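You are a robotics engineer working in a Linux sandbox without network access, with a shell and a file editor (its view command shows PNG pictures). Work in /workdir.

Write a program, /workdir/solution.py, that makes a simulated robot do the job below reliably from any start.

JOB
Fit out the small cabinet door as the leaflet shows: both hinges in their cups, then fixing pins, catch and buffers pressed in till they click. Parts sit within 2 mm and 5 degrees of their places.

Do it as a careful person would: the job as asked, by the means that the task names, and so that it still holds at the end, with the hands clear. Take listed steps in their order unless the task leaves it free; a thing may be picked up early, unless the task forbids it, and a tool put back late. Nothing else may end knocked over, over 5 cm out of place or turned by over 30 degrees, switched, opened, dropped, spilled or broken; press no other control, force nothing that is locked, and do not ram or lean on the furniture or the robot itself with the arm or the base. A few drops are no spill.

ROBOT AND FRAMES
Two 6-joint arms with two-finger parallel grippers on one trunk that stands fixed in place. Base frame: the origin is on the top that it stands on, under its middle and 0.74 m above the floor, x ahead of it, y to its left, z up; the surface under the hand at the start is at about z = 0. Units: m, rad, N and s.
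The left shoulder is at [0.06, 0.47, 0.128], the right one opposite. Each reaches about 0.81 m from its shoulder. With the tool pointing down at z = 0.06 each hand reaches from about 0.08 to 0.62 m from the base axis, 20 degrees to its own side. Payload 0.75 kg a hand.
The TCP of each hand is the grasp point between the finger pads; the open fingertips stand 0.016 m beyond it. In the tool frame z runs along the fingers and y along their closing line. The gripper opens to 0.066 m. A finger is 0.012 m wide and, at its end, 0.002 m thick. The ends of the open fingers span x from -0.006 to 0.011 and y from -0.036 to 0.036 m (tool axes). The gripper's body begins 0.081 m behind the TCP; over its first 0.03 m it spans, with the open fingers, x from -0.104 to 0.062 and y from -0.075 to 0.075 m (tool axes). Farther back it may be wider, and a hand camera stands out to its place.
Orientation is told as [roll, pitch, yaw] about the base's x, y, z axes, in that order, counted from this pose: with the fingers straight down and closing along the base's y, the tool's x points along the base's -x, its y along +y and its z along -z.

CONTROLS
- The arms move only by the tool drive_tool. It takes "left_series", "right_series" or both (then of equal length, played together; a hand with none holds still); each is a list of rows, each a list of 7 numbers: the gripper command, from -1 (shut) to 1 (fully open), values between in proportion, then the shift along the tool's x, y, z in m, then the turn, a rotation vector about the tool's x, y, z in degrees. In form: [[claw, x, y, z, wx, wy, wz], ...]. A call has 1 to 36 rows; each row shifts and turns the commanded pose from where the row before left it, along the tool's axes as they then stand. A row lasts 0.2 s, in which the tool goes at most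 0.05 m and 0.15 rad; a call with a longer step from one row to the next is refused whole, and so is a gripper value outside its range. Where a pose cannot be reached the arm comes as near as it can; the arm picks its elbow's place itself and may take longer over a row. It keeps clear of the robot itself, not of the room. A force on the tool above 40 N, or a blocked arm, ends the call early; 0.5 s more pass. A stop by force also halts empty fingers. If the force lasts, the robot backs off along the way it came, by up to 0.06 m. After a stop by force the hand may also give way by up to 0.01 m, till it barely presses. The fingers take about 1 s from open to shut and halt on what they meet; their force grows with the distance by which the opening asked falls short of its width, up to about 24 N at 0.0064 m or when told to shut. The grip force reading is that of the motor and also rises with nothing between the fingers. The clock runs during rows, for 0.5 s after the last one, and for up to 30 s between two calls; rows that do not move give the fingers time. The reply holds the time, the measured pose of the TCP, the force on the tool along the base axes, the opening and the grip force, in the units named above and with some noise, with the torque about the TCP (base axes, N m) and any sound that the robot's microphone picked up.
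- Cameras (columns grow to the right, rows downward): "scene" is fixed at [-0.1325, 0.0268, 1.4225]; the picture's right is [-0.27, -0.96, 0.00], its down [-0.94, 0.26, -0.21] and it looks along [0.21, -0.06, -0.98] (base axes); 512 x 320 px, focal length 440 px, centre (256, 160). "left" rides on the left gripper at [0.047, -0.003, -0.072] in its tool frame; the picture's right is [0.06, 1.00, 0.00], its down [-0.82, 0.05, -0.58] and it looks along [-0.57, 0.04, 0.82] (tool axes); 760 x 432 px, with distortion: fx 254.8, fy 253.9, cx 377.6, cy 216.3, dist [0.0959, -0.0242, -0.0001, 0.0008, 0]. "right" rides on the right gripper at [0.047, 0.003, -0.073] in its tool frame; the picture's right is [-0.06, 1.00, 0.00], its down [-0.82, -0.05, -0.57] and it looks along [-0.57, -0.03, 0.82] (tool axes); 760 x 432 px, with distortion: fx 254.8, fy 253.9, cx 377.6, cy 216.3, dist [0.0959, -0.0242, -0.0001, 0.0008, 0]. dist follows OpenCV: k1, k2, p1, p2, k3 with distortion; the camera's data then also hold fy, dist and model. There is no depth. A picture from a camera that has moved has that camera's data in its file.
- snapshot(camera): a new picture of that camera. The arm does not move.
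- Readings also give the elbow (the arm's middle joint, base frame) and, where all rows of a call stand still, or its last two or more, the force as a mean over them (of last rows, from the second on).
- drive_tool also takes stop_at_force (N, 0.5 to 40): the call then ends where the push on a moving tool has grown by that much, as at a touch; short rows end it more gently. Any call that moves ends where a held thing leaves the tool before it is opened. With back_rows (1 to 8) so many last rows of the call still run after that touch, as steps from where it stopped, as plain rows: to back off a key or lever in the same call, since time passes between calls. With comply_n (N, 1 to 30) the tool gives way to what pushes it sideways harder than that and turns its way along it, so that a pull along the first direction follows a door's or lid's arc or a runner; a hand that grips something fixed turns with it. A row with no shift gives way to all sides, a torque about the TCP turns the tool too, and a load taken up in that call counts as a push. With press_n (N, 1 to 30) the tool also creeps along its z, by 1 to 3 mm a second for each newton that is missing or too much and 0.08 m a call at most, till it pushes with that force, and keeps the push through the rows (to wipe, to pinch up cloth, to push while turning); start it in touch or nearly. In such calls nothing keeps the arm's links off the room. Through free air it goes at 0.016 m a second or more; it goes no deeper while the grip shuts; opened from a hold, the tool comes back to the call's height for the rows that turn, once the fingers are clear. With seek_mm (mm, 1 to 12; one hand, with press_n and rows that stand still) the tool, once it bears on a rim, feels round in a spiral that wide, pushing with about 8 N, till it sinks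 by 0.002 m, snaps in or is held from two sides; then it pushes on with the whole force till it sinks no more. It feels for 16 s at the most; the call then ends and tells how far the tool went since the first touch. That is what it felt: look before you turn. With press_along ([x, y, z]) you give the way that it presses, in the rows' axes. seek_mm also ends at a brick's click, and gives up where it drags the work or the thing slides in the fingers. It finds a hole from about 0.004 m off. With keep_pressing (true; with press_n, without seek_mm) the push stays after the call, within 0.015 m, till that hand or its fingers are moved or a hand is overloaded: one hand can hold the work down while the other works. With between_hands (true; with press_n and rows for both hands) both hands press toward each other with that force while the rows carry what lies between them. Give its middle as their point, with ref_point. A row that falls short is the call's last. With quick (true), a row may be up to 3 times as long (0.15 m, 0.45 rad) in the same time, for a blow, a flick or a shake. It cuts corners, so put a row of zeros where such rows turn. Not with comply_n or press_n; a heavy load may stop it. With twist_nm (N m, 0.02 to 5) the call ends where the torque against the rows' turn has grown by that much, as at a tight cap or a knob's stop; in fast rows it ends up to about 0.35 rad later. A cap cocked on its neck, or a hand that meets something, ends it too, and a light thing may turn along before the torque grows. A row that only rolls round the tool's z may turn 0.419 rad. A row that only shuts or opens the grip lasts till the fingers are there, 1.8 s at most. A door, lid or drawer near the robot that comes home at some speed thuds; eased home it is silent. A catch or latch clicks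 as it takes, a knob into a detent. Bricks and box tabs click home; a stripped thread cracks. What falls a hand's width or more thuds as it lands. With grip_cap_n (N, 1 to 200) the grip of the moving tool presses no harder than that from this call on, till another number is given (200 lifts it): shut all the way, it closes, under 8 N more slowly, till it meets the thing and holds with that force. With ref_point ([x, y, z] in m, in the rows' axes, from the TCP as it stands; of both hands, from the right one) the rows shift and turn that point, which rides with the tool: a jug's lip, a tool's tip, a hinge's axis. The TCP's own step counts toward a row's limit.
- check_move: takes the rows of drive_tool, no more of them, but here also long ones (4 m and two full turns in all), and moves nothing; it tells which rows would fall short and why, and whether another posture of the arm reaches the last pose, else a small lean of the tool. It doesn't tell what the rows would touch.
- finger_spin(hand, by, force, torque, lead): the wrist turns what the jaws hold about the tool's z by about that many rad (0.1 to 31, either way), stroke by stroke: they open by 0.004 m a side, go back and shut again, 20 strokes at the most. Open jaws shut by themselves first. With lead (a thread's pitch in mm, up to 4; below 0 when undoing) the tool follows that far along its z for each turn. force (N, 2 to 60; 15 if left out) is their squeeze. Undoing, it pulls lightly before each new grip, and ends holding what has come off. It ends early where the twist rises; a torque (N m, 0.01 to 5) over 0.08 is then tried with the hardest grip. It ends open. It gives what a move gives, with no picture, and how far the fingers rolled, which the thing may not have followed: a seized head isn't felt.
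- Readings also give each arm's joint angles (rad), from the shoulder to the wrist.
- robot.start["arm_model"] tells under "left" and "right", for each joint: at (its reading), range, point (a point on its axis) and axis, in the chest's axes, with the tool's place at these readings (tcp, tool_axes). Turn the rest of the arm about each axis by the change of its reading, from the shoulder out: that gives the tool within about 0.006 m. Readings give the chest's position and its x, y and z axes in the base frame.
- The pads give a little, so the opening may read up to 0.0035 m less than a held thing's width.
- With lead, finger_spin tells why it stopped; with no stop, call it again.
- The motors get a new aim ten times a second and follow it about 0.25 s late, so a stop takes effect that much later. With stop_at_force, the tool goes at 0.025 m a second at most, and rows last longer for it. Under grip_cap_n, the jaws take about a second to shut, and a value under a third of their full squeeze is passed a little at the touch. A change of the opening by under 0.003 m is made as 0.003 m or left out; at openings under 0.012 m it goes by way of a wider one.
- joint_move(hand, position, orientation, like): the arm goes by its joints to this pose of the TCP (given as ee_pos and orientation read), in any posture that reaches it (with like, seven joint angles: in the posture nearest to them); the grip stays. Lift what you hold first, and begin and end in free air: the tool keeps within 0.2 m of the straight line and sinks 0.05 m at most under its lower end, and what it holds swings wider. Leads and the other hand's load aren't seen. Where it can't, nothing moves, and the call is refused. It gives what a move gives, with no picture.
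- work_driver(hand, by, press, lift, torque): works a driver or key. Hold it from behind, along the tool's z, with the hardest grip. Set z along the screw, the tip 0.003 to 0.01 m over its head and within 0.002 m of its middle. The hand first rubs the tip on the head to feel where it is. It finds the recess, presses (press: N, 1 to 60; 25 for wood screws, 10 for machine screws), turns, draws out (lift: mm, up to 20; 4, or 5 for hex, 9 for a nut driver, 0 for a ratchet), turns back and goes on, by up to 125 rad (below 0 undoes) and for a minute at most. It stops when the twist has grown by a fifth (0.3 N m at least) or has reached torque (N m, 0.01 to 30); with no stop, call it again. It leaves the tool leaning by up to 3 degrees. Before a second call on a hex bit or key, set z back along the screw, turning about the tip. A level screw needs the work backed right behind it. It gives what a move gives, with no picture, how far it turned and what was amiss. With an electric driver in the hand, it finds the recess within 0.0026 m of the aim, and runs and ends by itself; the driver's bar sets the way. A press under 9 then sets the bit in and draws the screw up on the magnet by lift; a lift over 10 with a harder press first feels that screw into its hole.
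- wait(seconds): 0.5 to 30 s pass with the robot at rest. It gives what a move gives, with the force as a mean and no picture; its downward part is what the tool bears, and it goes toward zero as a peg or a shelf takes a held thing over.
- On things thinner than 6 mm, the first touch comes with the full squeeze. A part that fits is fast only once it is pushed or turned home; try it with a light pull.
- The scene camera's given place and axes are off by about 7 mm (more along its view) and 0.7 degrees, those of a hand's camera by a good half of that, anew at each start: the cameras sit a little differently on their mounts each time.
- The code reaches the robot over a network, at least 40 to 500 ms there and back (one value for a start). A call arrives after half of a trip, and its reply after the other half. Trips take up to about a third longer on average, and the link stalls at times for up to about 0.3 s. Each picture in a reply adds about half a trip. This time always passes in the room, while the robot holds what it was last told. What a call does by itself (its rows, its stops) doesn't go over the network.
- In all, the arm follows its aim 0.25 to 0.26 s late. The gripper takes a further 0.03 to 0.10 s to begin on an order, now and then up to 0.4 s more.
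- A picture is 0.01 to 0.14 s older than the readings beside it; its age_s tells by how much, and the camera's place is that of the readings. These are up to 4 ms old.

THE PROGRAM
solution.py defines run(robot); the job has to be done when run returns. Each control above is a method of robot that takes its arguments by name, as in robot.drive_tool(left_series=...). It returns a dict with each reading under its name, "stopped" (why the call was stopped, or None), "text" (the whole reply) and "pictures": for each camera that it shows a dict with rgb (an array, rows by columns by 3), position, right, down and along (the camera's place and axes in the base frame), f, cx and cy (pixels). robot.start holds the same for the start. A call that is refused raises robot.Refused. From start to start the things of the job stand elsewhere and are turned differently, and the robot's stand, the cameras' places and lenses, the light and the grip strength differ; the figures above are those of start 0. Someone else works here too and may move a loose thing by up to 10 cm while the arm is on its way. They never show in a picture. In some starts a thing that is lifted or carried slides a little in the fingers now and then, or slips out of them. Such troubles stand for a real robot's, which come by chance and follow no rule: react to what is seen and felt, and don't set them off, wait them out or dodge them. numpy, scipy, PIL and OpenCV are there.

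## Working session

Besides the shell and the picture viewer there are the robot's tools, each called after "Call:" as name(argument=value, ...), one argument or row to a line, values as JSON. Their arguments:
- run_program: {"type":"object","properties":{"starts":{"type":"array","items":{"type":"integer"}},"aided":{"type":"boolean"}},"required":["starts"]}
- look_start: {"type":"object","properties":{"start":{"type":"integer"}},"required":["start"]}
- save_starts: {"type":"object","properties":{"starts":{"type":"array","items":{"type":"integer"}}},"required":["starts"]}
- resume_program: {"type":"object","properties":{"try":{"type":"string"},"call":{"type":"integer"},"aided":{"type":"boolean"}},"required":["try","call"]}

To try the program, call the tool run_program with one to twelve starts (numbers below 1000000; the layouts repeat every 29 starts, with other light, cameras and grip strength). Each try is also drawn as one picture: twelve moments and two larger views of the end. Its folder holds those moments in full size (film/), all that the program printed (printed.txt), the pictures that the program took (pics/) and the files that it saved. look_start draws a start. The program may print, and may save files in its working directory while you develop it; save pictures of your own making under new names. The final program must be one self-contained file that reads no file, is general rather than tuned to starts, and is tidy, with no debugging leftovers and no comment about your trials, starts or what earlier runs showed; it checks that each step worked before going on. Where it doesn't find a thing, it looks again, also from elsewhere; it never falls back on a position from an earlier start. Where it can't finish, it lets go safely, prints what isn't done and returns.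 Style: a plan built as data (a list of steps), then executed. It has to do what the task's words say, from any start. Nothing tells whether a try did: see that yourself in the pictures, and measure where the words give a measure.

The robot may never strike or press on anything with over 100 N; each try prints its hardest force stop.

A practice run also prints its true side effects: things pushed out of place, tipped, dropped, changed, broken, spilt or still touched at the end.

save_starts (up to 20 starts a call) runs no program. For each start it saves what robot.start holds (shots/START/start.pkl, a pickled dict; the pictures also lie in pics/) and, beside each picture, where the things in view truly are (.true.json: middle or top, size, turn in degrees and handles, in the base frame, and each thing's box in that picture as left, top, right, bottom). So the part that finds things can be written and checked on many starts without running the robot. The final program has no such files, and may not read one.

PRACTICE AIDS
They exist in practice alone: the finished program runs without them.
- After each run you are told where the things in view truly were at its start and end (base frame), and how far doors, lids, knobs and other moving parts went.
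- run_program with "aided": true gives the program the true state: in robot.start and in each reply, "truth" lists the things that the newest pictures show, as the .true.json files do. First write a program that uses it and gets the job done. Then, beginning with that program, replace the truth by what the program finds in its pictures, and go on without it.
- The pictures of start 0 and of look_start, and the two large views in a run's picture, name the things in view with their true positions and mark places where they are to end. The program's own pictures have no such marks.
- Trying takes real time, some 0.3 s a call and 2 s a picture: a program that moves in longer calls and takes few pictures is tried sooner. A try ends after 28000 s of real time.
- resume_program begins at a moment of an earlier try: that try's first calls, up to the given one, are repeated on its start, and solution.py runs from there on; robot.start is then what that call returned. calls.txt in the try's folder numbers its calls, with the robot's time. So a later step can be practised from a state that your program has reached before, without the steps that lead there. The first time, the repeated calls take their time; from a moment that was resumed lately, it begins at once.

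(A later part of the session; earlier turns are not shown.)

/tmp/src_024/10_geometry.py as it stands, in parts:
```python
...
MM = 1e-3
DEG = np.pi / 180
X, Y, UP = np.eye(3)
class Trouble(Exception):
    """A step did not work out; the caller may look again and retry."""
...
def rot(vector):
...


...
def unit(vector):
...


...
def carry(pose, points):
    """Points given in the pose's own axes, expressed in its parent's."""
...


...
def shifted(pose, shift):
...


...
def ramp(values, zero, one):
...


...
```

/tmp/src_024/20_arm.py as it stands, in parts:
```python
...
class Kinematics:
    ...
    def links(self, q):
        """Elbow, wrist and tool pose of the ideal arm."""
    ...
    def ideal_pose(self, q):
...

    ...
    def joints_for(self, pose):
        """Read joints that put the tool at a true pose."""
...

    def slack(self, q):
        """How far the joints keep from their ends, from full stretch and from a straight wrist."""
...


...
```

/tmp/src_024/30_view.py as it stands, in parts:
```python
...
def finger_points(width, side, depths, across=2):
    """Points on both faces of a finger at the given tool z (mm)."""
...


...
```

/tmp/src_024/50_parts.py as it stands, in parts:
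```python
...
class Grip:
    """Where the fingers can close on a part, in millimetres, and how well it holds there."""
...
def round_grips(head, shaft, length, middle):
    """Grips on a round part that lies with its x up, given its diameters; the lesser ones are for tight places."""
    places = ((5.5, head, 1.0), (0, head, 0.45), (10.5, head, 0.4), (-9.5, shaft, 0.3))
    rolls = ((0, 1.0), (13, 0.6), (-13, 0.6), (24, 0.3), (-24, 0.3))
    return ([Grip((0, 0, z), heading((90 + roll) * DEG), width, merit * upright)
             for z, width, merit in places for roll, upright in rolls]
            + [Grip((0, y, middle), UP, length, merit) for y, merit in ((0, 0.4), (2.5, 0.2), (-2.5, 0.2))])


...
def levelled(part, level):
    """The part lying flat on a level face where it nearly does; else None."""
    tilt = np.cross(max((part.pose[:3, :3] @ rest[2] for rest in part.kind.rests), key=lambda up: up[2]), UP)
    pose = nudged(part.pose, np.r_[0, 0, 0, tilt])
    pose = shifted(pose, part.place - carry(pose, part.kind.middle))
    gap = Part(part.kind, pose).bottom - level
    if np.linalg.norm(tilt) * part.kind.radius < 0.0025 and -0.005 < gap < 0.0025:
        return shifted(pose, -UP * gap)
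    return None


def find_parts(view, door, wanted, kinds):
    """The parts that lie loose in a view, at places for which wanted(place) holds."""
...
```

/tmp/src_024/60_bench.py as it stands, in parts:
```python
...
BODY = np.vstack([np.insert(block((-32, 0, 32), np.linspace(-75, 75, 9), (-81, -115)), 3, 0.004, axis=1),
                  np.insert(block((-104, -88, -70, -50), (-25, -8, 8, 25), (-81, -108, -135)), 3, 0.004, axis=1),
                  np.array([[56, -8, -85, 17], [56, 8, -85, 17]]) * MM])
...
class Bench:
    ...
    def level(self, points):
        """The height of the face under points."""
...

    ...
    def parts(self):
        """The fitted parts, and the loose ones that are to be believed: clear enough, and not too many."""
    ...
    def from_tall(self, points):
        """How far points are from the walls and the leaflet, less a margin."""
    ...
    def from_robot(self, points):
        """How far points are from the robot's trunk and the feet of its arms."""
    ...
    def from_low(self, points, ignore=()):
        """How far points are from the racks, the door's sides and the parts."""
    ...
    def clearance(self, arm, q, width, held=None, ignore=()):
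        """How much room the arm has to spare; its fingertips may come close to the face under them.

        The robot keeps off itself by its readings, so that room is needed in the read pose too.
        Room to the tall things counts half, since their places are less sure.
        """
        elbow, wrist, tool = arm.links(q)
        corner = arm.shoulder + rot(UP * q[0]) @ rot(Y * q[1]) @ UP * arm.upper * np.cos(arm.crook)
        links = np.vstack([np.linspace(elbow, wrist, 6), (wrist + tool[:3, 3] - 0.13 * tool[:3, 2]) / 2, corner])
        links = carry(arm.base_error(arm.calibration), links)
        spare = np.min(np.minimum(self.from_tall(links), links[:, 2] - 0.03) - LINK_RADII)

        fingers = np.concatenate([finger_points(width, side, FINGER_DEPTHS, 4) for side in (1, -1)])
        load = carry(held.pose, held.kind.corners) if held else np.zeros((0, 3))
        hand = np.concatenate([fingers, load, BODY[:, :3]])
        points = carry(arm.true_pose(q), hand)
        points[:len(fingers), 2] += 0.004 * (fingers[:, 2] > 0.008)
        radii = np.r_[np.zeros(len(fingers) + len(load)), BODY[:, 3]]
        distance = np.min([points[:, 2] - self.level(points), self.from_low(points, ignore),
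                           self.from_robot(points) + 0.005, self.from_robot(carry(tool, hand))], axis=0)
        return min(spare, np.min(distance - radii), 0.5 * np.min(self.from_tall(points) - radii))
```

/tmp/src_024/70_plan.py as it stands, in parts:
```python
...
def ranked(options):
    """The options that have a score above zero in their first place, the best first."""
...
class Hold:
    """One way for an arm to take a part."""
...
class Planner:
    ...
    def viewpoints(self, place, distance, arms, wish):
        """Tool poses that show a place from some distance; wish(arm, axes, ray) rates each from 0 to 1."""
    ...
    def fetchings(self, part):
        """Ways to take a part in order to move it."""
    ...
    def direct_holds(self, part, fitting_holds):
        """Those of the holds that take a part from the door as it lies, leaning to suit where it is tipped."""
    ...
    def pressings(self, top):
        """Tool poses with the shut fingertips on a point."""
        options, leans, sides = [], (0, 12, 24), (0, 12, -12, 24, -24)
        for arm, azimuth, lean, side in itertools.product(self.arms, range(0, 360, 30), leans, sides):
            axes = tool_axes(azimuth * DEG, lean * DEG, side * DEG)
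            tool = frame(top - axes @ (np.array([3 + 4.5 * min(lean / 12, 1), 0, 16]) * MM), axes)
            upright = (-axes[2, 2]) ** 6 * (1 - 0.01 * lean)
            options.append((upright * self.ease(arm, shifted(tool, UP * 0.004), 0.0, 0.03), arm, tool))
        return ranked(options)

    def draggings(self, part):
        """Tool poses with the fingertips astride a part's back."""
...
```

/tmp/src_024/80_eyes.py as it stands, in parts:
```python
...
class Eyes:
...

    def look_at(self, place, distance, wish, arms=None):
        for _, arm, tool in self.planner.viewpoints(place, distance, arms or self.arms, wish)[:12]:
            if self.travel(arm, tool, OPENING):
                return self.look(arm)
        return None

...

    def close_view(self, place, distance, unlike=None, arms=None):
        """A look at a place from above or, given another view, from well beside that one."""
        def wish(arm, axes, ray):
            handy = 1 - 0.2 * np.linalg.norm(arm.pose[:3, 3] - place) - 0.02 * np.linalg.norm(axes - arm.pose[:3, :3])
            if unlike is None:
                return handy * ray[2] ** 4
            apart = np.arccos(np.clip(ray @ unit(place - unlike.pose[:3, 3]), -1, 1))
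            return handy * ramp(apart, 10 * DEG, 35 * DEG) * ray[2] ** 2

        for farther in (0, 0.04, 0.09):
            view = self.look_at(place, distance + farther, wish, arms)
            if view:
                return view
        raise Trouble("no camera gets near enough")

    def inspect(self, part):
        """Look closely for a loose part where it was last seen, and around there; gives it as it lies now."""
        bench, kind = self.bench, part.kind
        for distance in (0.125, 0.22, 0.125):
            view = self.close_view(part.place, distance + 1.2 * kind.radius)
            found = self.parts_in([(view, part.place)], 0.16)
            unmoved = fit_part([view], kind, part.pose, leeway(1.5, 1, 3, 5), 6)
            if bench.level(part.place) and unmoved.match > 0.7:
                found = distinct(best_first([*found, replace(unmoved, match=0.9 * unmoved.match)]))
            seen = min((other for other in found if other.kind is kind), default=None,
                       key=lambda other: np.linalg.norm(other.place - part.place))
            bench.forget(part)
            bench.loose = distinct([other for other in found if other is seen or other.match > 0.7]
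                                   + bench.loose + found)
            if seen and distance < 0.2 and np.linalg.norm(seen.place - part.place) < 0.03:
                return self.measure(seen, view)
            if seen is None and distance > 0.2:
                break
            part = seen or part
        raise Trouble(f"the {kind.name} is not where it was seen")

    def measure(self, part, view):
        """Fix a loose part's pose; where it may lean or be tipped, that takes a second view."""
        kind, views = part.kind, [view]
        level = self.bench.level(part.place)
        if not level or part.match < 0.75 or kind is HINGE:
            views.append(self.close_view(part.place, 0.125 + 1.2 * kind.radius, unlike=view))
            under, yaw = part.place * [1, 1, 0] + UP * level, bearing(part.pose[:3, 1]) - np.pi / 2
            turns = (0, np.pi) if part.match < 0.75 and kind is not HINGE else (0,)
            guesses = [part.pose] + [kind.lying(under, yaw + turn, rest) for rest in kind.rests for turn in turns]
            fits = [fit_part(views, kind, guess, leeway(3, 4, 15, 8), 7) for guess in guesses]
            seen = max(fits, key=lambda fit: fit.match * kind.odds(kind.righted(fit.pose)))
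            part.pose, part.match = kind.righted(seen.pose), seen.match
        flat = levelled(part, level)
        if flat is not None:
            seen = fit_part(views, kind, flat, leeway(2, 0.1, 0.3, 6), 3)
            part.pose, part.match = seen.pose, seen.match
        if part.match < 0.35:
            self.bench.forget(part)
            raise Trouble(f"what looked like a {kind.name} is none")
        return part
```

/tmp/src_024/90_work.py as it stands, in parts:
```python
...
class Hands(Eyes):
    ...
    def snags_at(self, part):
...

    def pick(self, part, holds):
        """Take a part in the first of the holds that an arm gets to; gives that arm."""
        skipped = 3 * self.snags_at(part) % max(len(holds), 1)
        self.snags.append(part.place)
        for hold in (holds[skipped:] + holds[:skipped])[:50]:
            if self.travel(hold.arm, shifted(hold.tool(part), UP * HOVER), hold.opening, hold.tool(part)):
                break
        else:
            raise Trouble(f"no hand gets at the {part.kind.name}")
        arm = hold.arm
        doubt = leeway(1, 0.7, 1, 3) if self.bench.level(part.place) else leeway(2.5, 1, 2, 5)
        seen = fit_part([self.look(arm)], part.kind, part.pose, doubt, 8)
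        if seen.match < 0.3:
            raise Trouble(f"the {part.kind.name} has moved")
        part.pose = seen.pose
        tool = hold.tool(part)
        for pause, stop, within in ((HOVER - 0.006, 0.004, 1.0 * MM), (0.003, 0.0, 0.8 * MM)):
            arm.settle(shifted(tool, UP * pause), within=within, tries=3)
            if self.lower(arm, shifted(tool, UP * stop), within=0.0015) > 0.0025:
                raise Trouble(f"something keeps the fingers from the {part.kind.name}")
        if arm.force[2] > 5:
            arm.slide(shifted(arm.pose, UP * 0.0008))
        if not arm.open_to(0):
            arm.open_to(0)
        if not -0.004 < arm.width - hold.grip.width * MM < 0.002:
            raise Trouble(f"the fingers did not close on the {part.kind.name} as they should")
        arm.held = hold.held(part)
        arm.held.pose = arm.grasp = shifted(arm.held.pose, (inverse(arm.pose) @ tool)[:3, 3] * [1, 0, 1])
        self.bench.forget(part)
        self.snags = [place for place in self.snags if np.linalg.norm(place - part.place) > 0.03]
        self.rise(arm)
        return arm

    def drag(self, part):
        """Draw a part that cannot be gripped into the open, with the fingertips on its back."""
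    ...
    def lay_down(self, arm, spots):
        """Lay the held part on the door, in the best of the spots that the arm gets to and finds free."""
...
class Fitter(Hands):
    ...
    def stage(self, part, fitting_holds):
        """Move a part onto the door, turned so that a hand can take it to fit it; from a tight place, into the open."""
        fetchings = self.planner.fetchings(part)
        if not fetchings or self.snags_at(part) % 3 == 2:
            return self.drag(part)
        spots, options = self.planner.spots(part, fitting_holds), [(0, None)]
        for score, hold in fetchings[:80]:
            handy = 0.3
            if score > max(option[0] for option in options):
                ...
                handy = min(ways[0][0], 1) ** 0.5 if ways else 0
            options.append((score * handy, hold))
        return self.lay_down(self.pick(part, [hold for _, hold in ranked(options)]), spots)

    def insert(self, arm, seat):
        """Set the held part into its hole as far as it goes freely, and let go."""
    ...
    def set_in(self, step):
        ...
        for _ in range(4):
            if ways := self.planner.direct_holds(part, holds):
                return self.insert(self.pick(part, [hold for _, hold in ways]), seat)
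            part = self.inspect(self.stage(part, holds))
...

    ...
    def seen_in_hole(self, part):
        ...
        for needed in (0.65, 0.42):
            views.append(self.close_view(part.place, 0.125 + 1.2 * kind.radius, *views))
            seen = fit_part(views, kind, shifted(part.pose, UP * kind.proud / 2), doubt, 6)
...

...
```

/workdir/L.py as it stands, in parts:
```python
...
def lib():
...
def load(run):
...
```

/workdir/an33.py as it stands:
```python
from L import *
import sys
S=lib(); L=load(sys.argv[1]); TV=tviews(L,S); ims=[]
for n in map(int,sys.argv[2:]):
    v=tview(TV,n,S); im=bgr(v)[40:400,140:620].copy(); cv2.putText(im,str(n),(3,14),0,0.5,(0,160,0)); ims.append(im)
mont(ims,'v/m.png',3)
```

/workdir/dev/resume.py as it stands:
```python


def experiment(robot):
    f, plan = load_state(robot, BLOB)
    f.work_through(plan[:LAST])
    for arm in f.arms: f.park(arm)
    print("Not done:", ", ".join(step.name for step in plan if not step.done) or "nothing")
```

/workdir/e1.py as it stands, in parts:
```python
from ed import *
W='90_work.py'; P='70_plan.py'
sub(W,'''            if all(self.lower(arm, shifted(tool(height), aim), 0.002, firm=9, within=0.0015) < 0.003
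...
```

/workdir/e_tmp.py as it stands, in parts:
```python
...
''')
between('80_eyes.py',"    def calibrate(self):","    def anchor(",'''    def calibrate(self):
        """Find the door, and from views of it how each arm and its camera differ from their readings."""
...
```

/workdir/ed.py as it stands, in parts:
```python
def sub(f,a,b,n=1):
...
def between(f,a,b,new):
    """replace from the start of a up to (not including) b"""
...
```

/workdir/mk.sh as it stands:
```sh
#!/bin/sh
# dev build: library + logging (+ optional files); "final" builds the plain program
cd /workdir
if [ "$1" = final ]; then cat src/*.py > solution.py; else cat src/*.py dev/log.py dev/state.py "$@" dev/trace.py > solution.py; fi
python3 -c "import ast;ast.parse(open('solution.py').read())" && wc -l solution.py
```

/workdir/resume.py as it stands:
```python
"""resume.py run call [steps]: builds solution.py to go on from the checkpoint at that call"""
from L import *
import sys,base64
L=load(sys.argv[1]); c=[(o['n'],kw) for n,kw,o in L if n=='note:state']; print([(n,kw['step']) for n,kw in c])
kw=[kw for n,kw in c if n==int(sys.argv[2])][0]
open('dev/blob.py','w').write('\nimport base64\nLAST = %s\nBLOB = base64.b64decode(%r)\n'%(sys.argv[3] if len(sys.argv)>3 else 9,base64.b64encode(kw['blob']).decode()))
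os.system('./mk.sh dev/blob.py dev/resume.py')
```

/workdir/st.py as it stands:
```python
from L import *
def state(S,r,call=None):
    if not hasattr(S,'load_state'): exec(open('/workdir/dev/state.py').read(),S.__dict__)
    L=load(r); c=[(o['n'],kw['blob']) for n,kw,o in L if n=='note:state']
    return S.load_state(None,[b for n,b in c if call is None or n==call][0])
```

View /workdir/v/m.png

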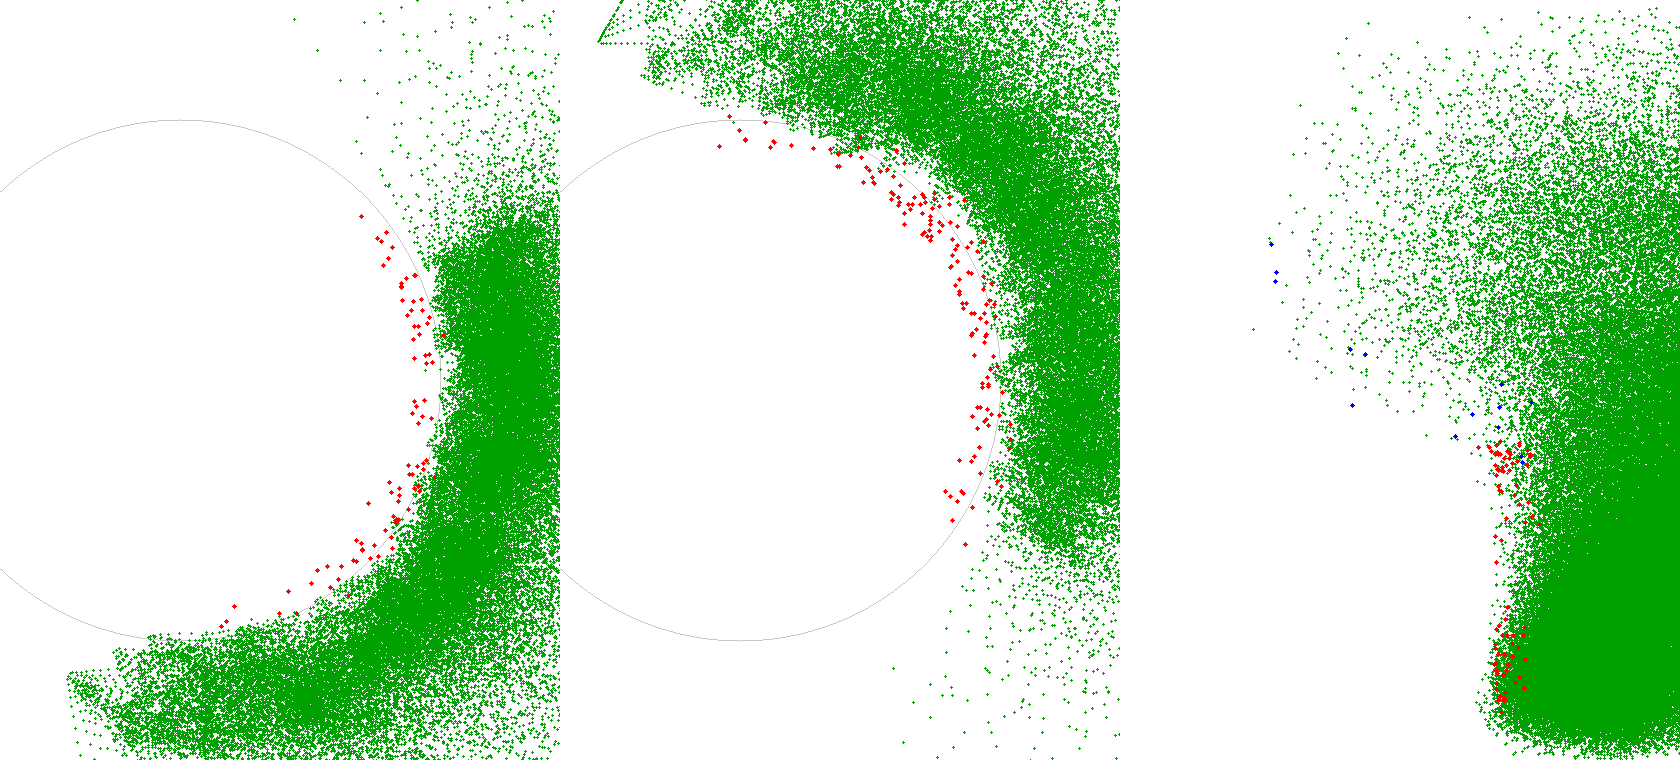

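```bash
cd /workdir && cat ed.py && grep -n "close_view" src/*.py && python3 - <<'E'
from ed import *
sub('50_parts.py','''            + [Grip((0, y, middle), UP, length, merit) for y, merit in ((0, 0.4), (2.5, 0.2), (-2.5, 0.2))])''',
'''            + [Grip((0, y, middle), rot(Y * roll * DEG) @ UP, length, merit * upright)
               for y, merit in ((0, 0.4), (2.5, 0.2), (-2.5, 0.2)) for roll, upright in rolls])''')
sub('60_bench.py','''        Room to the tall things counts half, since their places are less sure.''','''        That room and the room to the tall things count half, since they are less sure.''')
sub('60_bench.py','''        distance = np.min([points[:, 2] - self.level(points), self.from_low(points, ignore),
                           self.from_robot(points) + 0.005, self.from_robot(carry(tool, hand))], axis=0)
        return min(spare, np.min(distance - radii), 0.5 * np.min(self.from_tall(points) - radii))''',
'''        sure = [points[:, 2] - self.level(points), self.from_low(points, ignore), self.from_robot(points) + 0.005]
        unsure = [self.from_tall(points), self.from_robot(carry(tool, hand)) + 0.005]
        return min(spare, np.min(sure - radii), 0.5 * np.min(unsure - radii))''')
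sub('70_plan.py','''        options, leans, sides = [], (0, 12, 24), (0, 12, -12, 24, -24)
''','''        options, leans, sides = [], (0, 12, 24, 36, -24, -36), (0, 12, -12, 24, -24, 36, -36)
''')
sub('70_plan.py','4.5 * min(lean / 12, 1)','4.5 * np.sign(lean)')
sub('70_plan.py','(1 - 0.01 * lean)','(1 - 0.01 * abs(lean))')
between('80_eyes.py','    def close_view(','    def inspect(','''    def close_view(self, part, unlike=None, back=0.0):
        """A look at a part, past what stands around it: from above or, given another view, from well beside that."""
        def wish(arm, axes, ray):
            handy = 1 - 0.2 * np.linalg.norm(arm.pose[:3, 3] - place) - 0.02 * np.linalg.norm(axes - arm.pose[:3, :3])
            sight = place - np.outer(np.linspace(0.012, 0.06, 13), ray)
            handy *= ramp(max(self.bench.from_low(sight, [part]).min(), 0), -0.0005, 0.006)
            if unlike is None:
                return handy * ray[2] ** 4
            apart = np.arccos(np.clip(ray @ unit(place - unlike.pose[:3, 3]), -1, 1))
            return handy * ramp(apart, 10 * DEG, 35 * DEG) * ray[2] ** 2

        place = part.place
        for distance in (0.125, 0.165, 0.215):
            view = self.look_at(place, distance + back + 1.2 * part.kind.radius, wish, self.arms)
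            if view:
                return view
        raise Trouble("no camera gets near enough")

''')
sub('80_eyes.py','''    def look_at(self, place, distance, wish, arms=None):
        for _, arm, tool in self.planner.viewpoints(place, distance, arms or self.arms, wish)[:12]:''','''    def look_at(self, place, distance, wish, arms):
        for _, arm, tool in self.planner.viewpoints(place, distance, arms, wish)[:12]:''')
sub('80_eyes.py','''        for distance in (0.125, 0.22, 0.125):
            view = self.close_view(part.place, distance + 1.2 * kind.radius)
''','''        for back in (0, 0.095, 0):
            view = self.close_view(part, back=back)
''')
sub('80_eyes.py','if seen and distance < 0.2 and','if seen and not back and')
sub('80_eyes.py','if seen is None and distance > 0.2:','if seen is None and back:')
sub('80_eyes.py','self.close_view(part.place, 0.125 + 1.2 * kind.radius, unlike=view)','self.close_view(part, unlike=view)')
sub('90_work.py','self.close_view(part.place, 0.125 + 1.2 * kind.radius, *views)','self.close_view(part, *views)')
sub('90_work.py','''gives that arm."""
        skipped = 3 * self.snags_at(part) % max(len(holds), 1)
        self.snags.append(part.place)
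''','''gives that arm, if there is one."""
        skipped = 3 * self.snags_at(part) % max(len(holds), 1)
''')
sub('90_work.py','''            raise Trouble(f"no hand gets at the {part.kind.name}")
        arm = hold.arm
''','''            return None
        self.snags.append(part.place)
        arm = hold.arm
''')
sub('90_work.py','''        fetchings = self.planner.fetchings(part)
        if not fetchings or self.snags_at(part) % 3 == 2:
            return self.drag(part)
        spots, options = self.planner.spots(part, fitting_holds), [(0, None)]
        for score, hold in fetchings[:80]:''','''        if self.snags_at(part) % 3 == 2:
            return self.drag(part)
        spots, options = self.planner.spots(part, fitting_holds), [(0, None)]
        for score, hold in self.planner.fetchings(part)[:80]:''')
sub('90_work.py','''        return self.lay_down(self.pick(part, [hold for _, hold in ranked(options)]), spots)''','''        arm = self.pick(part, [hold for _, hold in ranked(options)])
        return self.lay_down(arm, spots) if arm else self.drag(part)''')
sub('90_work.py','''            if ways := self.planner.direct_holds(part, holds):
                return self.insert(self.pick(part, [hold for _, hold in ways]), seat)''','''            if arm := self.pick(part, [hold for _, hold in self.planner.direct_holds(part, holds)]):
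                return self.insert(arm, seat)''')
E
cat > an42.py <<'E'
from st import *
S=lib()
for k in (1,2):
    for r,i,pose in pickle.load(open(f'v/cases{k}.pkl','rb')):
        f,plan=state(S,r); p=f.bench.parts()[i]; p.pose=pose; F=f.planner.fetchings(p); D=f.planner.draggings(p)
        print(r,p.kind.name,(p.place*1000).round(),len(F),round(F[0][0],3) if F else '',len(D),round(D[0][0],2) if D else '',flush=True)
f,plan=state(S,'024_start1027',566); p=[p for p in f.bench.loose if p.kind is S.PIN][0]; F=f.planner.fetchings(p); print(len(F),[(round(s,3),h.grip.width,round(h.lean/S.DEG)) for s,h in F[:8]])
E
python3 an42.py
```

```text
def sub(f,a,b,n=1):
    f='/workdir/src/'+f if not f.startswith(('dev','/')) else f
    s=open(f).read(); assert s.count(a)>=1,(f,a); open(f,'w').write(s.replace(a,b) if n==0 else s.replace(a,b,n))
def between(f,a,b,new):
    """replace from the start of a up to (not including) b"""
    f='/workdir/src/'+f if not f.startswith(('dev','/')) else f
    s=open(f).read(); i=s.index(a); j=s.index(b,i+1) if b else len(s); open(f,'w').write(s[:i]+new+s[j:])
src/80_eyes.py:182:    def close_view(self, place, distance, unlike=None, arms=None):
src/80_eyes.py:201:            view = self.close_view(part.place, distance + 1.2 * kind.radius)
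src/80_eyes.py:223:            views.append(self.close_view(part.place, 0.125 + 1.2 * kind.radius, unlike=view))
src/90_work.py:292:            views.append(self.close_view(part.place, 0.125 + 1.2 * kind.radius, *views))
024_start1016 pin [   6. -327.    6.] 3 0.027 10 0.03
024_start1016 buffer [  51. -348.    8.] 21 0.052 33 0.07
024_start1016 pin [ 59. -51.   6.] 35 0.065 53 0.04
024_start1026 buffer [ 182. -486.    8.] 55 0.06 105 0.23
024_start1027 hinge [ 71. 334.  15.] 4 0.218 87 0.35
024_start1028 buffer [ 170. -346.    8.] 5 0.036 217 0.66
024_start1028 buffer [ 164. -240.    8.] 24 0.037 257 0.99
024_start1031 pin [  33. -315.    6.] 23 0.1 35 0.08
024_start1032 pin [ 483. -200.    6.] 10 0.024 120 0.27
024_start1033 pin [ 459. -137.    6.] 67 0.122 165 0.44
024_start1034 buffer [ 114. -357.    8.] 33 0.049 115 0.28
1 [(np.float64(0.007), 6, 0)]
```

```bash
cd /workdir && cat > an43.py <<'E'
from st import *
import itertools
S=lib(); f,plan=state(S,'024_start1027',566); b=f.bench; p=[p for p in b.loose if p.kind is S.PIN][0]; arm=f.arms[1]
out=[]
for g in p.kind.grips[20:]:
  for flip,lean in itertools.product((1,-1),(0,12,-12,24,-24,36,-34,48,-42)):
    h=S.Hold(arm,g,flip,lean*S.DEG,0.0025); t=h.tool(p); r=[]
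    for up in (0,S.HOVER):
        tool=S.shifted(t,S.UP*up); q=arm.joints_for(tool)
        fingers=np.concatenate([S.finger_points(h.opening,s,S.FINGER_DEPTHS,4) for s in (1,-1)]); hand=np.r_[fingers,S.BODY[:,:3]]; rad=np.r_[np.zeros(len(fingers)),S.BODY[:,3]]
        P=S.carry(tool,hand); el,wr,_=arm.links(q)
        r+=[arm.slack(q),b.clearance(arm,q,h.opening)*1000,(b.from_tall(P)-rad).min()*1000,(b.from_robot(S.carry(arm.ideal_pose(q),hand))-rad).min()*1000,b.from_tall(np.array([el,wr])).min()*1000]
    out.append((min(r[1],r[6]) if min(r[0],r[5])>0 else -99,g.centre,g.axis,flip,lean,np.array(r)))
out.sort(key=lambda o:-o[0])
for o in out[:12]: print(round(o[0],1),*o[1:])
E
python3 an43.py
```

```text
-0.6 (0, 2.5, -1.3) [-0.22  0.    0.97] 1 -34 [  0.47  -0.62  32.78   3.89 128.81   0.49  -0.62  32.78   3.86 123.88]
-0.7 (0, 2.5, -1.3) [0.22 0.   0.97] -1 48 [  0.22  -0.73  -0.99   2.8  105.38   0.23  -0.73  -0.99   2.69 105.56]
-0.9 (0, 2.5, -1.3) [0. 0. 1.] 1 -34 [  0.5   -0.86  10.5    4.09 120.44   0.52  -0.86  10.5    4.05 119.81]
-1.0 (0, 2.5, -1.3) [0. 0. 1.] -1 36 [  0.01  -0.97  10.06   4.07 120.56   0.03  -0.97  10.06   4.04 119.94]
-1.1 (0, 2.5, -1.3) [-0.41  0.    0.91] -1 48 [  0.24  -1.12  53.5    5.09 151.75   0.21  -1.12  53.5    5.14 144.81]
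-1.1 (0, 2.5, -1.3) [-0.22  0.    0.97] 1 -42 [  0.53  -1.12  35.19   4.7  135.87   0.55  -1.12  35.19   4.72 131.25]
-1.2 (0, 2.5, -1.3) [0. 0. 1.] 1 -42 [  0.56  -1.19  14.38   3.62 123.94   0.58  -1.19  14.38   3.57 122.75]
-1.4 (0, 2.5, -1.3) [-0.41  0.    0.91] 1 -34 [  0.45  -1.43  54.     3.   138.63   0.47  -1.05  54.     3.02 129.81]
-1.4 (0, 2.5, -1.3) [0.22 0.   0.97] 1 -42 [ 0.61 -1.44 -2.87  2.63 99.37  0.62 -1.44 -2.87  2.53 99.56]
-1.5 (0, 2.5, -1.3) [-0.41  0.    0.91] -1 36 [  0.26  -1.54  53.94   3.32 139.06   0.22  -1.54  53.94   3.38 130.31]
-2.8 (0, 0, -1.3) [-0.22  0.    0.97] 1 -34 [  0.46  -2.75  32.43   1.46 128.31   0.48  -2.75  32.43   1.44 123.44]
-2.8 (0, 0, -1.3) [0.22 0.   0.97] -1 48 [  0.22  -2.79  -2.17   0.82 104.5    0.23  -2.79  -2.17   0.71 104.69]
```

```bash
cd /workdir && python3 - <<'E'
from ed import *
sub('60_bench.py','self.from_robot(points) + 0.005]','self.from_robot(points) + 0.008]')
E
python3 an42.py | tail -1; python3 resume.py 024_start1027 566 6 | tail -1
```

```text
5 [(np.float64(0.041), 22.6, -34), (np.float64(0.025), 6, 0), (np.float64(0.017), 22.6, -42), (np.float64(0.016), 22.6, -34), (np.float64(0.004), 12, 12)]
[(108, 'hinge 1'), (188, 'hinge 2'), (285, 'fixing pin 1'), (372, 'fixing pin 2'), (448, 'fixing pin 3'), (536, 'fixing pin 4'), (550, 'fixing pin 4'), (566, 'fixing pin 4'), (577, 'fixing pin 4'), (591, 'fixing pin 4'), (662, 'fixing pin 4'), (746, 'fixing pin 4'), (825, 'fixing pin 4'), (923, 'fixing pin 4')]
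```

Call:
resume_program(
  try="024_start1027",
  call=566,
  aided=true,
)

```text
start 1027: the program ran to its end; ended at 1245 s after 266 calls; force stops 0; side effects: none; picture: runs/026_start1027/film.png
truly, at the start (base frame, m): pin-on hinge middle [0.076, 0.234, 0.015], turned -130.0 degrees; pin-on hinge middle [0.276, 0.278, 0.013], turned -56.0 degrees; fixing pin middle [0.353, -0.306, 0.006], turned -154.0 degrees; door buffer middle [0.248, -0.403, 0.008], turned 37.0 degrees; press-in catch middle [0.137, -0.216, 0.008], turned 27.0 degrees; fittings box leaflet middle [0.508, 0.87, 0.133], turned -90.0 degrees
truly, at the end (base frame, m): pin-on hinge middle [0.382, 0.116, 0.021], turned -90.0 degrees; pin-on hinge middle [0.382, -0.064, 0.022], turned -90.0 degrees; fixing pin middle [0.352, -0.09, 0.019], turned -45.0 degrees; door buffer middle [0.248, -0.403, 0.008], turned 37.0 degrees; press-in catch middle [0.137, -0.216, 0.008], turned 27.0 degrees; small cabinet door middle [0.281, 0.026, 0.009], turned -90.0 degrees
fixing pin 4: the fingers did not close on the pin as they should
fixing pin 4: the fingers did not close on the pin as they should
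fixing pin 4: no loose pin is to be seen
fixing pin 4: no hand gets at the pin
fixing pin 4: no hand gets at the pin
fixing pin 4: no hand gets at the pin
Not done: fixing pin 4, catch, buffer 1, buffer 2
```

```bash
cd /workdir && grep -v " fit pin\|moved right\|moved left\|look \|fitting_holds\|direct_holds\|spots(" runs/026_start1027/trace.txt | cut -c1-190 | head -75
```

```text
   0    915  fit(fixing pin 4, <6:hinge 1>)
   0    915   inspect(pin@[171.2 -509.8 6.0] m0.77 yaw-72 zx[1.0, 0.0, -0.0])
   3    918    found pin@[171.0 -509.8 6.1] m0.76 yaw-70 zx[1.0, -0.01, -0.05]
   3    918    measure(pin@[171.0 -509.8 6.1] m0.76 yaw-70 zx[1.0, -0.01, -0.05], )
   6    921    measure -> pin@[171.0 -509.8 6.0] m0.78 yaw-72 zx[1.0, -0.0, -0.0] 
   6    921   inspect -> pin@[171.0 -509.8 6.0] m0.78 yaw-72 zx[1.0, -0.0, -0.0] 
   6    921   pick(pin@[171.0 -509.8 6.0] m0.78 yaw-72 zx[1.0, -0.0, -0.0], <0:>)
   6    921   stage(pin@[171.0 -509.8 6.0] m0.78 yaw-72 zx[1.0, -0.0, -0.0], <4:<2:0.9534 hold(left (0, 0, 5.5) w12 f1 l52 g6.5)>>)
   6    921    fetchings(pin@[171.0 -509.8 6.0] m0.78 yaw-72 zx[1.0, -0.0, -0.0]) -> <5:<2:0.0385 hold(right (0, 2.5, -1.3) w22.6 f1 l-34 g2.5)>> 3.8s
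   6    921    pick(pin@[171.0 -509.8 6.0] m0.78 yaw-72 zx[1.0, -0.0, -0.0], <5:hold(right (0, 2.5, -1.3) w22.6 f1 l-34 g2.5)>)
  12    933     settle([179.2 -505.9 35.1] az10 t36) -> 0.0004 right[179.1 -506.0 35.2] w30.4 F[1.7, -0.1, -3.3]
  14    935     lower(right[179.1 -506.0 35.2] w30.4 F[1.7, -0.1, -3.3], [179.2 -505.9 23.1] az10 t36) -> 0.0011 right[179.7 -505.9 24.1] w30.4 F[1.3, 0.1, 2.2]
  15    937     settle([179.2 -505.9 22.1] az10 t36) -> 0.0005 right[178.9 -506.0 21.7] w30.4 F[0.5, -0.5, 1.1]
  16    938     lower(right[178.9 -506.0 21.7] w30.4 F[0.5, -0.5, 1.1], [179.2 -505.9 19.1] az10 t36) -> 0.0000 right[178.3 -506.6 19.1] w30.4 F[1.1, -0.4, 2.5]
  17    939    !! pick the fingers did not close on the pin as they should
  17    939   !! stage the fingers did not close on the pin as they should
  17    939  !! fit the fingers did not close on the pin as they should
  17    939  recover()
  21    944  fit(fixing pin 4, <6:hinge 1>)
  21    944   inspect(pin@[171.5 -510.1 6.0] m0.78 yaw-73 zx[1.0, -0.0, 0.02])
  26    950    found pin@[169.7 -517.8 6.0] m0.78 yaw-80 zx[1.0, 0.03, 0.04]
  26    950    measure(pin@[169.7 -517.8 6.0] m0.78 yaw-80 zx[1.0, 0.03, 0.04], )
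  29    953    measure -> pin@[169.6 -517.8 6.0] m0.72 yaw-80 zx[1.0, -0.0, 0.0] 
  29    953   inspect -> pin@[169.6 -517.8 6.0] m0.72 yaw-80 zx[1.0, -0.0, 0.0] 
  29    953   pick(pin@[169.6 -517.8 6.0] m0.72 yaw-80 zx[1.0, -0.0, 0.0], <0:>)
  29    953   stage(pin@[169.6 -517.8 6.0] m0.72 yaw-80 zx[1.0, -0.0, 0.0], <4:<2:0.9534 hold(left (0, 0, 5.5) w12 f1 l52 g6.5)>>)
  29    953    drag(pin@[169.6 -517.8 6.0] m0.72 yaw-80 zx[1.0, -0.0, 0.0])
  29    953      pressings([168.4 -511.1 12.0]) -> <46:<3:0.3913 right[203.7 -492.0 56.3] w66.1 F[2.2, 0.2, -0.3]>> 1.0s
  29    953     draggings(pin@[169.6 -517.8 6.0] m0.72 yaw-80 zx[1.0, -0.0, 0.0]) -> <46:<3:0.1590 right[203.7 -492.0 56.3] w66.1 F[2.2, 0.2, -0.3]>> 1.0s
  31    956     no way right [172.4 -504.2 49.7] az115 t27 refused 1.6s
  32    956     no way right [174.9 -508.1 48.6] az90 t24 refused 0.4s
  33    956     no way right [174.6 -506.0 47.9] az100 t33 refused 0.3s
  34    956     no way right [175.6 -511.5 50.1] az-80 t33 refused 0.9s
  35    956     no way right [173.7 -508.3 48.9] az65 t27 refused 0.2s
  36    956     no way right [175.0 -503.8 46.9] az120 t36 refused 0.3s
  37    956     no way right [175.1 -502.6 47.9] az113 t38 refused 0.3s
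  38    956     no way right [172.5 -505.3 48.6] az120 t24 refused 0.3s
  40    963     way_out(pin@[169.6 -517.8 6.0] m0.72 yaw-80 zx[1.0, -0.0, 0.0]) -> [22.0 0.0 0.0] 0.0s
  42    966     settle([177.8 -508.1 28.9] az90 t36, [3.0 0.0 16.0]) -> 0.0004 right[177.6 -508.4 29.1] w8.8 F[-1.3, 0.5, 1.5]
  43    967     lower(right[177.6 -508.4 29.1] w8.8 F[-1.3, 0.5, 1.5], [177.8 -508.1 22.9] az90 t36, 0.0020) -> 0.0026 right[178.2 -508.3 25.5] w8.0 F[3.4, -0.8, 15.9]
  45    971    drag -> pin@[191.6 -517.8 6.0] m0.72 yaw-80 zx[1.0, -0.0, 0.0] 
  45    971   stage -> pin@[191.6 -517.8 6.0] m0.72 yaw-80 zx[1.0, -0.0, 0.0] 
  45    971   inspect(pin@[191.6 -517.8 6.0] m0.72 yaw-80 zx[1.0, -0.0, 0.0])
  49    976    found buffer@[243.0 -404.0 7.6] m0.98 yaw35 zx[1.0, -0.01, 0.0]; pin@[171.8 -516.8 6.1] m0.83 yaw-81 zx[1.0, -0.0, -0.04]
  49    976    measure(pin@[171.8 -516.8 6.1] m0.83 yaw-81 zx[1.0, -0.0, -0.04], )
  52    980    measure -> pin@[171.7 -516.8 6.0] m0.87 yaw-82 zx[1.0, -0.0, 0.0] 
  52    980   inspect -> pin@[171.7 -516.8 6.0] m0.87 yaw-82 zx[1.0, -0.0, 0.0] 
  52    980   pick(pin@[171.7 -516.8 6.0] m0.87 yaw-82 zx[1.0, -0.0, 0.0], <0:>)
  52    980   stage(pin@[171.7 -516.8 6.0] m0.87 yaw-82 zx[1.0, -0.0, 0.0], <4:<2:0.9534 hold(left (0, 0, 5.5) w12 f1 l52 g6.5)>>)
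  52    980    fetchings(pin@[171.7 -516.8 6.0] m0.87 yaw-82 zx[1.0, -0.0, 0.0]) -> <21:<2:0.0643 hold(right (0, 0, -1.3) w22.6 f1 l-34 g6.5)>> 3.9s
  52    980    pick(pin@[171.7 -516.8 6.0] m0.87 yaw-82 zx[1.0, -0.0, 0.0], <21:hold(right (0, 0, -1.3) w22.6 f1 l-34 g6.5)>)
  58    992     settle([180.0 -513.2 38.2] az-7 t40) -> 0.0007 right[180.5 -513.2 37.8] w36.0 F[2.2, 0.2, -1.5]
  59    993     lower(right[180.5 -513.2 37.8] w36.0 F[2.2, 0.2, -1.5], [180.0 -513.2 26.2] az-7 t40) -> -0.0017 right[179.1 -514.2 24.5] w36.0 F[0.1, 0.0, 2.1]
  61    996     settle([180.0 -513.2 25.2] az-7 t40) -> 0.0005 right[180.2 -513.5 24.8] w36.0 F[0.1, -0.7, -3.0]
  62    997     lower(right[180.2 -513.5 24.8] w36.0 F[0.1, -0.7, -3.0], [180.0 -513.2 22.2] az-7 t40) -> 0.0002 right[180.3 -512.9 22.4] w36.0 F[-1.6, 0.0, 1.8]
  63    998    !! pick the fingers did not close on the pin as they should
  63    998   !! stage the fingers did not close on the pin as they should
  63    998  !! fit the fingers did not close on the pin as they should
  63    998  recover()
  66   1002  fit(fixing pin 4, <6:hinge 1>)
  66   1002   survey()
 127   1072     loose buffer@[96.3 -58.9 7.4] m1.00 yaw-0 zx[1.0, -0.0, -0.02]
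 127   1072     loose buffer@[241.4 -404.4 7.6] m1.00 yaw35 zx[1.0, -0.0, 0.02]
 127   1072     loose catch@[135.0 -216.9 7.8] m0.97 yaw-243 zx[1.0, -0.03, -0.06]
 127   1072  !! fit no loose pin is to be seen
 127   1072  recover()
 130   1081  fit(fixing pin 4, <6:hinge 1>)
 130   1081   survey()
 200   1142     loose buffer@[95.6 -59.2 7.5] m1.00 yaw1 zx[1.0, 0.01, -0.03]
 200   1142     loose buffer@[243.0 -403.4 7.4] m1.00 yaw34 zx[1.0, 0.0, -0.02]
 200   1142     loose catch@[134.0 -216.8 8.2] m0.97 yaw-244 zx[1.0, -0.01, -0.05]
 200   1142     loose pin@[154.1 -529.8 6.1] m0.70 yaw-103 zx[1.0, 0.0, 0.0]
 200   1142   inspect(pin@[154.1 -529.8 6.1] m0.70 yaw-103 zx[1.0, 0.0, 0.0])
 203   1153    found pin@[152.9 -530.6 6.0] m0.64 yaw-90 zx[1.0, 0.01, 0.03]
 203   1153    measure(pin@[152.9 -530.6 6.0] m0.64 yaw-90 zx[1.0, 0.01, 0.03], )
```

```bash
cd /workdir && python3 - <<'E'
from L import *
L=load('026_start1027'); i=0
for n,kw,o in L:
    if not n.startswith('note'):
        i+=1
        if n=='drive_tool' and 'right_series' in kw and (16<=i<=20 or 62<=i<=66): print(i,kw['right_series'][-1][0],o['right_grip_width'],o['right_grip_force'],o['right_wrist_force'],o['stopped'])
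E
grep "look " runs/026_start1027/trace.txt | head -14 | cut -c1-60; python3 an33.py 026_start1027 11 26 57
```

```text
16 -0.0727273 0.0304 0.1 [0.5, -0.5, 1.1] None
17 -0.0727273 0.0304 0.1 [1.1, -0.4, 2.5] None
18 -1.0 0.0098 33.3 [1.0, 0.3, 4.9] None
19 -0.4606061 0.0178 0.1 [1.2, 0.4, 2.2] None
20 -0.4606061 0.0178 0.3 [1.2, -0.9, -3.4] None
62 0.0787879 0.036 0.1 [0.1, -0.7, -3.0] None
63 0.0787879 0.036 0.0 [-1.6, 0.0, 1.8] None
64 -1.0 0.0 25.3 [-0.3, 0.4, 0.7] None
65 -1.0 0.0 26.3 [0.1, 0.1, -2.1] None
   3    918    look right[219.6 -492.2 45.9] w65.5 F[1.1, 0.
   6    921     look right[199.4 -497.4 61.9] w65.5 F[3.5, 1
  10    930     look right[179.4 -505.2 40.6] w30.4 F[-1.7, 
  26    950    look right[219.9 -492.7 46.1] w66.1 F[2.3, -0
  29    953     look right[203.7 -492.0 56.3] w66.1 F[2.2, 0
  49    976    look right[224.6 -490.1 56.1] w65.8 F[3.0, 0.
  52    980     look right[218.4 -481.2 34.1] w65.8 F[-3.2, 
  56    988     look right[178.6 -512.3 47.2] w36.0 F[1.7, 1
 203   1153    look right[201.9 -507.1 44.7] w65.5 F[3.2, -0
 206   1156     look right[204.5 -504.0 33.8] w65.5 F[-1.9, 
 217   1173    look right[199.9 -506.7 45.9] w66.1 F[-0.6, 0
 220   1176     look right[208.4 -502.9 32.9] w66.1 F[-2.8, 
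 231   1194    look right[197.7 -508.2 49.3] w65.8 F[-0.4, 0
 234   1197     look right[208.2 -501.1 32.3] w65.8 F[0.4, -Traceback (most recent call last):
  File "/workdir/an33.py", line 5, in <module>
    v=tview(TV,n,S); im=bgr(v)[40:400,140:620].copy(); cv2.putText(im,str(n),(3,14),0,0.5,(0,160,0)); ims.append(im)
  File "/workdir/L.py", line 67, in tview
    (p,truth),kw=TV[n]; v=S.View(pic(p),kw['pose'],kw['q'],kw['mount'],kw['width'],kw['white']); v.kw=kw; v.truth=truth; v.n=n; return v
                 ~~^^^
KeyError: 11
```

View /workdir/v/m.png

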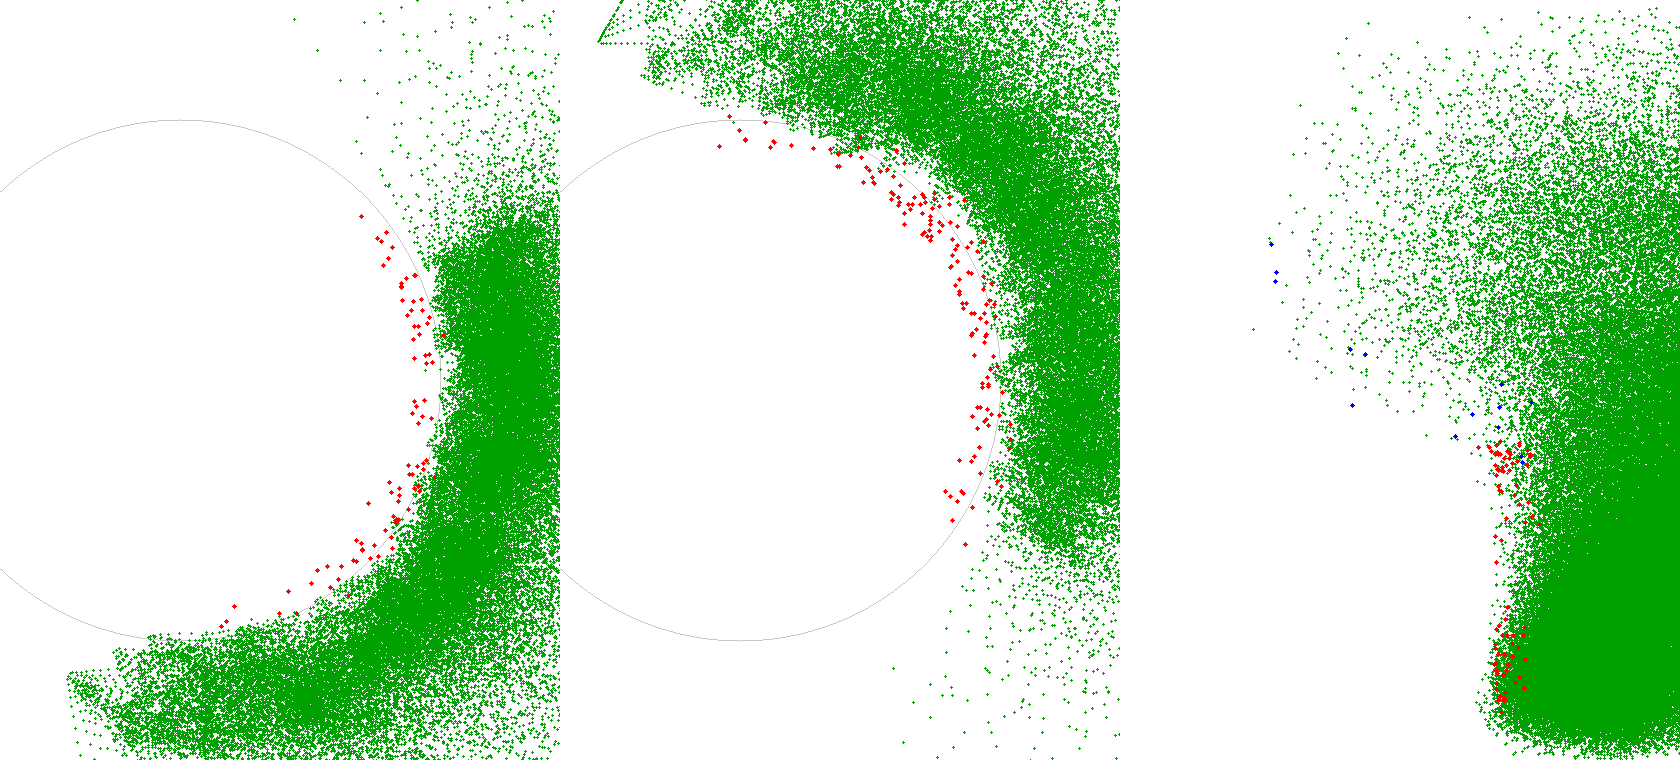

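```bash
cd /workdir && python3 - <<'E'
from ed import *
sub('50_parts.py','(-2.5, 0.2)) for roll, upright in rolls])','(-2.5, 0.2)) for roll, upright in rolls[:3]])')
sub('90_work.py','def pick(self, part, holds):\n        """Take a part in the first of the holds that an arm gets to; gives that arm, if there is one."""',
 'def pick(self, part, holds, anyhow=False):\n        """Take a part in the first of the holds that an arm gets to; gives that arm, if there is one."""')
sub('90_work.py','''        if not -0.004 < arm.width - hold.grip.width * MM < 0.002:
''','''        width = hold.grip.width * MM
        if not (0.003 if anyhow else width - 0.004) < arm.width < width + 0.002:
''')
sub('90_work.py','[hold for _, hold in ranked(options)])\n','[hold for _, hold in ranked(options)], anyhow=True)\n')
E
python3 resume.py 024_start1027 566 6 >/dev/null
```

```text
(no output)
```

Call:
resume_program(
  try="024_start1027",
  call=566,
  aided=true,
)

```text
start 1027: the program ran to its end; ended at 1055 s after 93 calls; force stops 0; side effects: none; picture: runs/027_start1027/film.png
truly, at the start (base frame, m): pin-on hinge middle [0.076, 0.234, 0.015], turned -130.0 degrees; pin-on hinge middle [0.276, 0.278, 0.013], turned -56.0 degrees; fixing pin middle [0.353, -0.306, 0.006], turned -154.0 degrees; door buffer middle [0.248, -0.403, 0.008], turned 37.0 degrees; press-in catch middle [0.137, -0.216, 0.008], turned 27.0 degrees; fittings box leaflet middle [0.508, 0.87, 0.133], turned -90.0 degrees
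truly, at the end (base frame, m): pin-on hinge middle [0.382, 0.114, 0.021], turned -90.0 degrees; pin-on hinge middle [0.382, -0.066, 0.022], turned -90.0 degrees; fixing pin middle [0.352, -0.091, 0.019], turned -45.0 degrees; fixing pin middle [0.352, -0.04, 0.019], turned 152.0 degrees; door buffer middle [0.248, -0.403, 0.008], turned 37.0 degrees; press-in catch middle [0.137, -0.216, 0.008], turned 27.0 degrees; small cabinet door middle [0.281, 0.025, 0.009], turned -90.0 degrees
Not done: catch, buffer 1, buffer 2
```

```bash
cd /workdir && python3 resume.py 024_start1029 652 6 >/dev/null
```

```text
(no output)
```

Call:
resume_program(
  try="024_start1029",
  call=652,
  aided=true,
)

```text
start 1029: the program ran to its end; ended at 1496 s after 365 calls; force stops 0; side effects: none; picture: runs/028_start1029/film.png
truly, at the start (base frame, m): pin-on hinge middle [0.335, 0.208, 0.013], turned -117.0 degrees; pin-on hinge middle [0.183, 0.372, 0.015], turned 125.0 degrees; fixing pin middle [0.38, -0.216, 0.006], turned -175.0 degrees; fixing pin middle [0.344, -0.468, 0.006], turned 74.0 degrees; fixing pin middle [0.394, -0.294, 0.006], turned 126.0 degrees; fixing pin middle [0.423, -0.239, 0.006], turned -177.0 degrees; door buffer middle [0.194, -0.358, 0.008], turned 146.0 degrees; door buffer middle [0.274, -0.247, 0.008], turned -107.0 degrees; press-in catch middle [0.301, -0.429, 0.008], turned 95.0 degrees; small cabinet door middle [0.33, -0.025, 0.009], turned -90.0 degrees; cabinet door leaflet middle [0.558, 0.008, 0.133], turned -87.0 degrees
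truly, at the end (base frame, m): pin-on hinge middle [0.431, 0.066, 0.022], turned -90.0 degrees; pin-on hinge middle [0.432, -0.114, 0.021], turned -90.0 degrees; fixing pin middle [0.448, 0.073, 0.006], turned -66.0 degrees; fixing pin middle [0.402, 0.04, 0.019], turned -154.0 degrees; fixing pin middle [0.402, 0.092, 0.019], turned -165.0 degrees; door buffer middle [0.194, -0.358, 0.008], turned 146.0 degrees; door buffer middle [0.274, -0.247, 0.008], turned -107.0 degrees; press-in catch middle [0.301, -0.429, 0.008], turned 95.0 degrees; small cabinet door middle [0.33, -0.024, 0.009], turned -90.0 degrees
fixing pin 4: the pin is not where it was seen
fixing pin 4: no hand gets at the pin
fixing pin 4: the pin is not where it was seen
fixing pin 4: the pin is not where it was seen
fixing pin 4: the pin is not where it was seen
fixing pin 4: the pin is not where it was seen
fixing pin 4: the pin is not where it was seen
fixing pin 4: the pin is not where it was seen
Not done: fixing pin 4, catch, buffer 1, buffer 2
```

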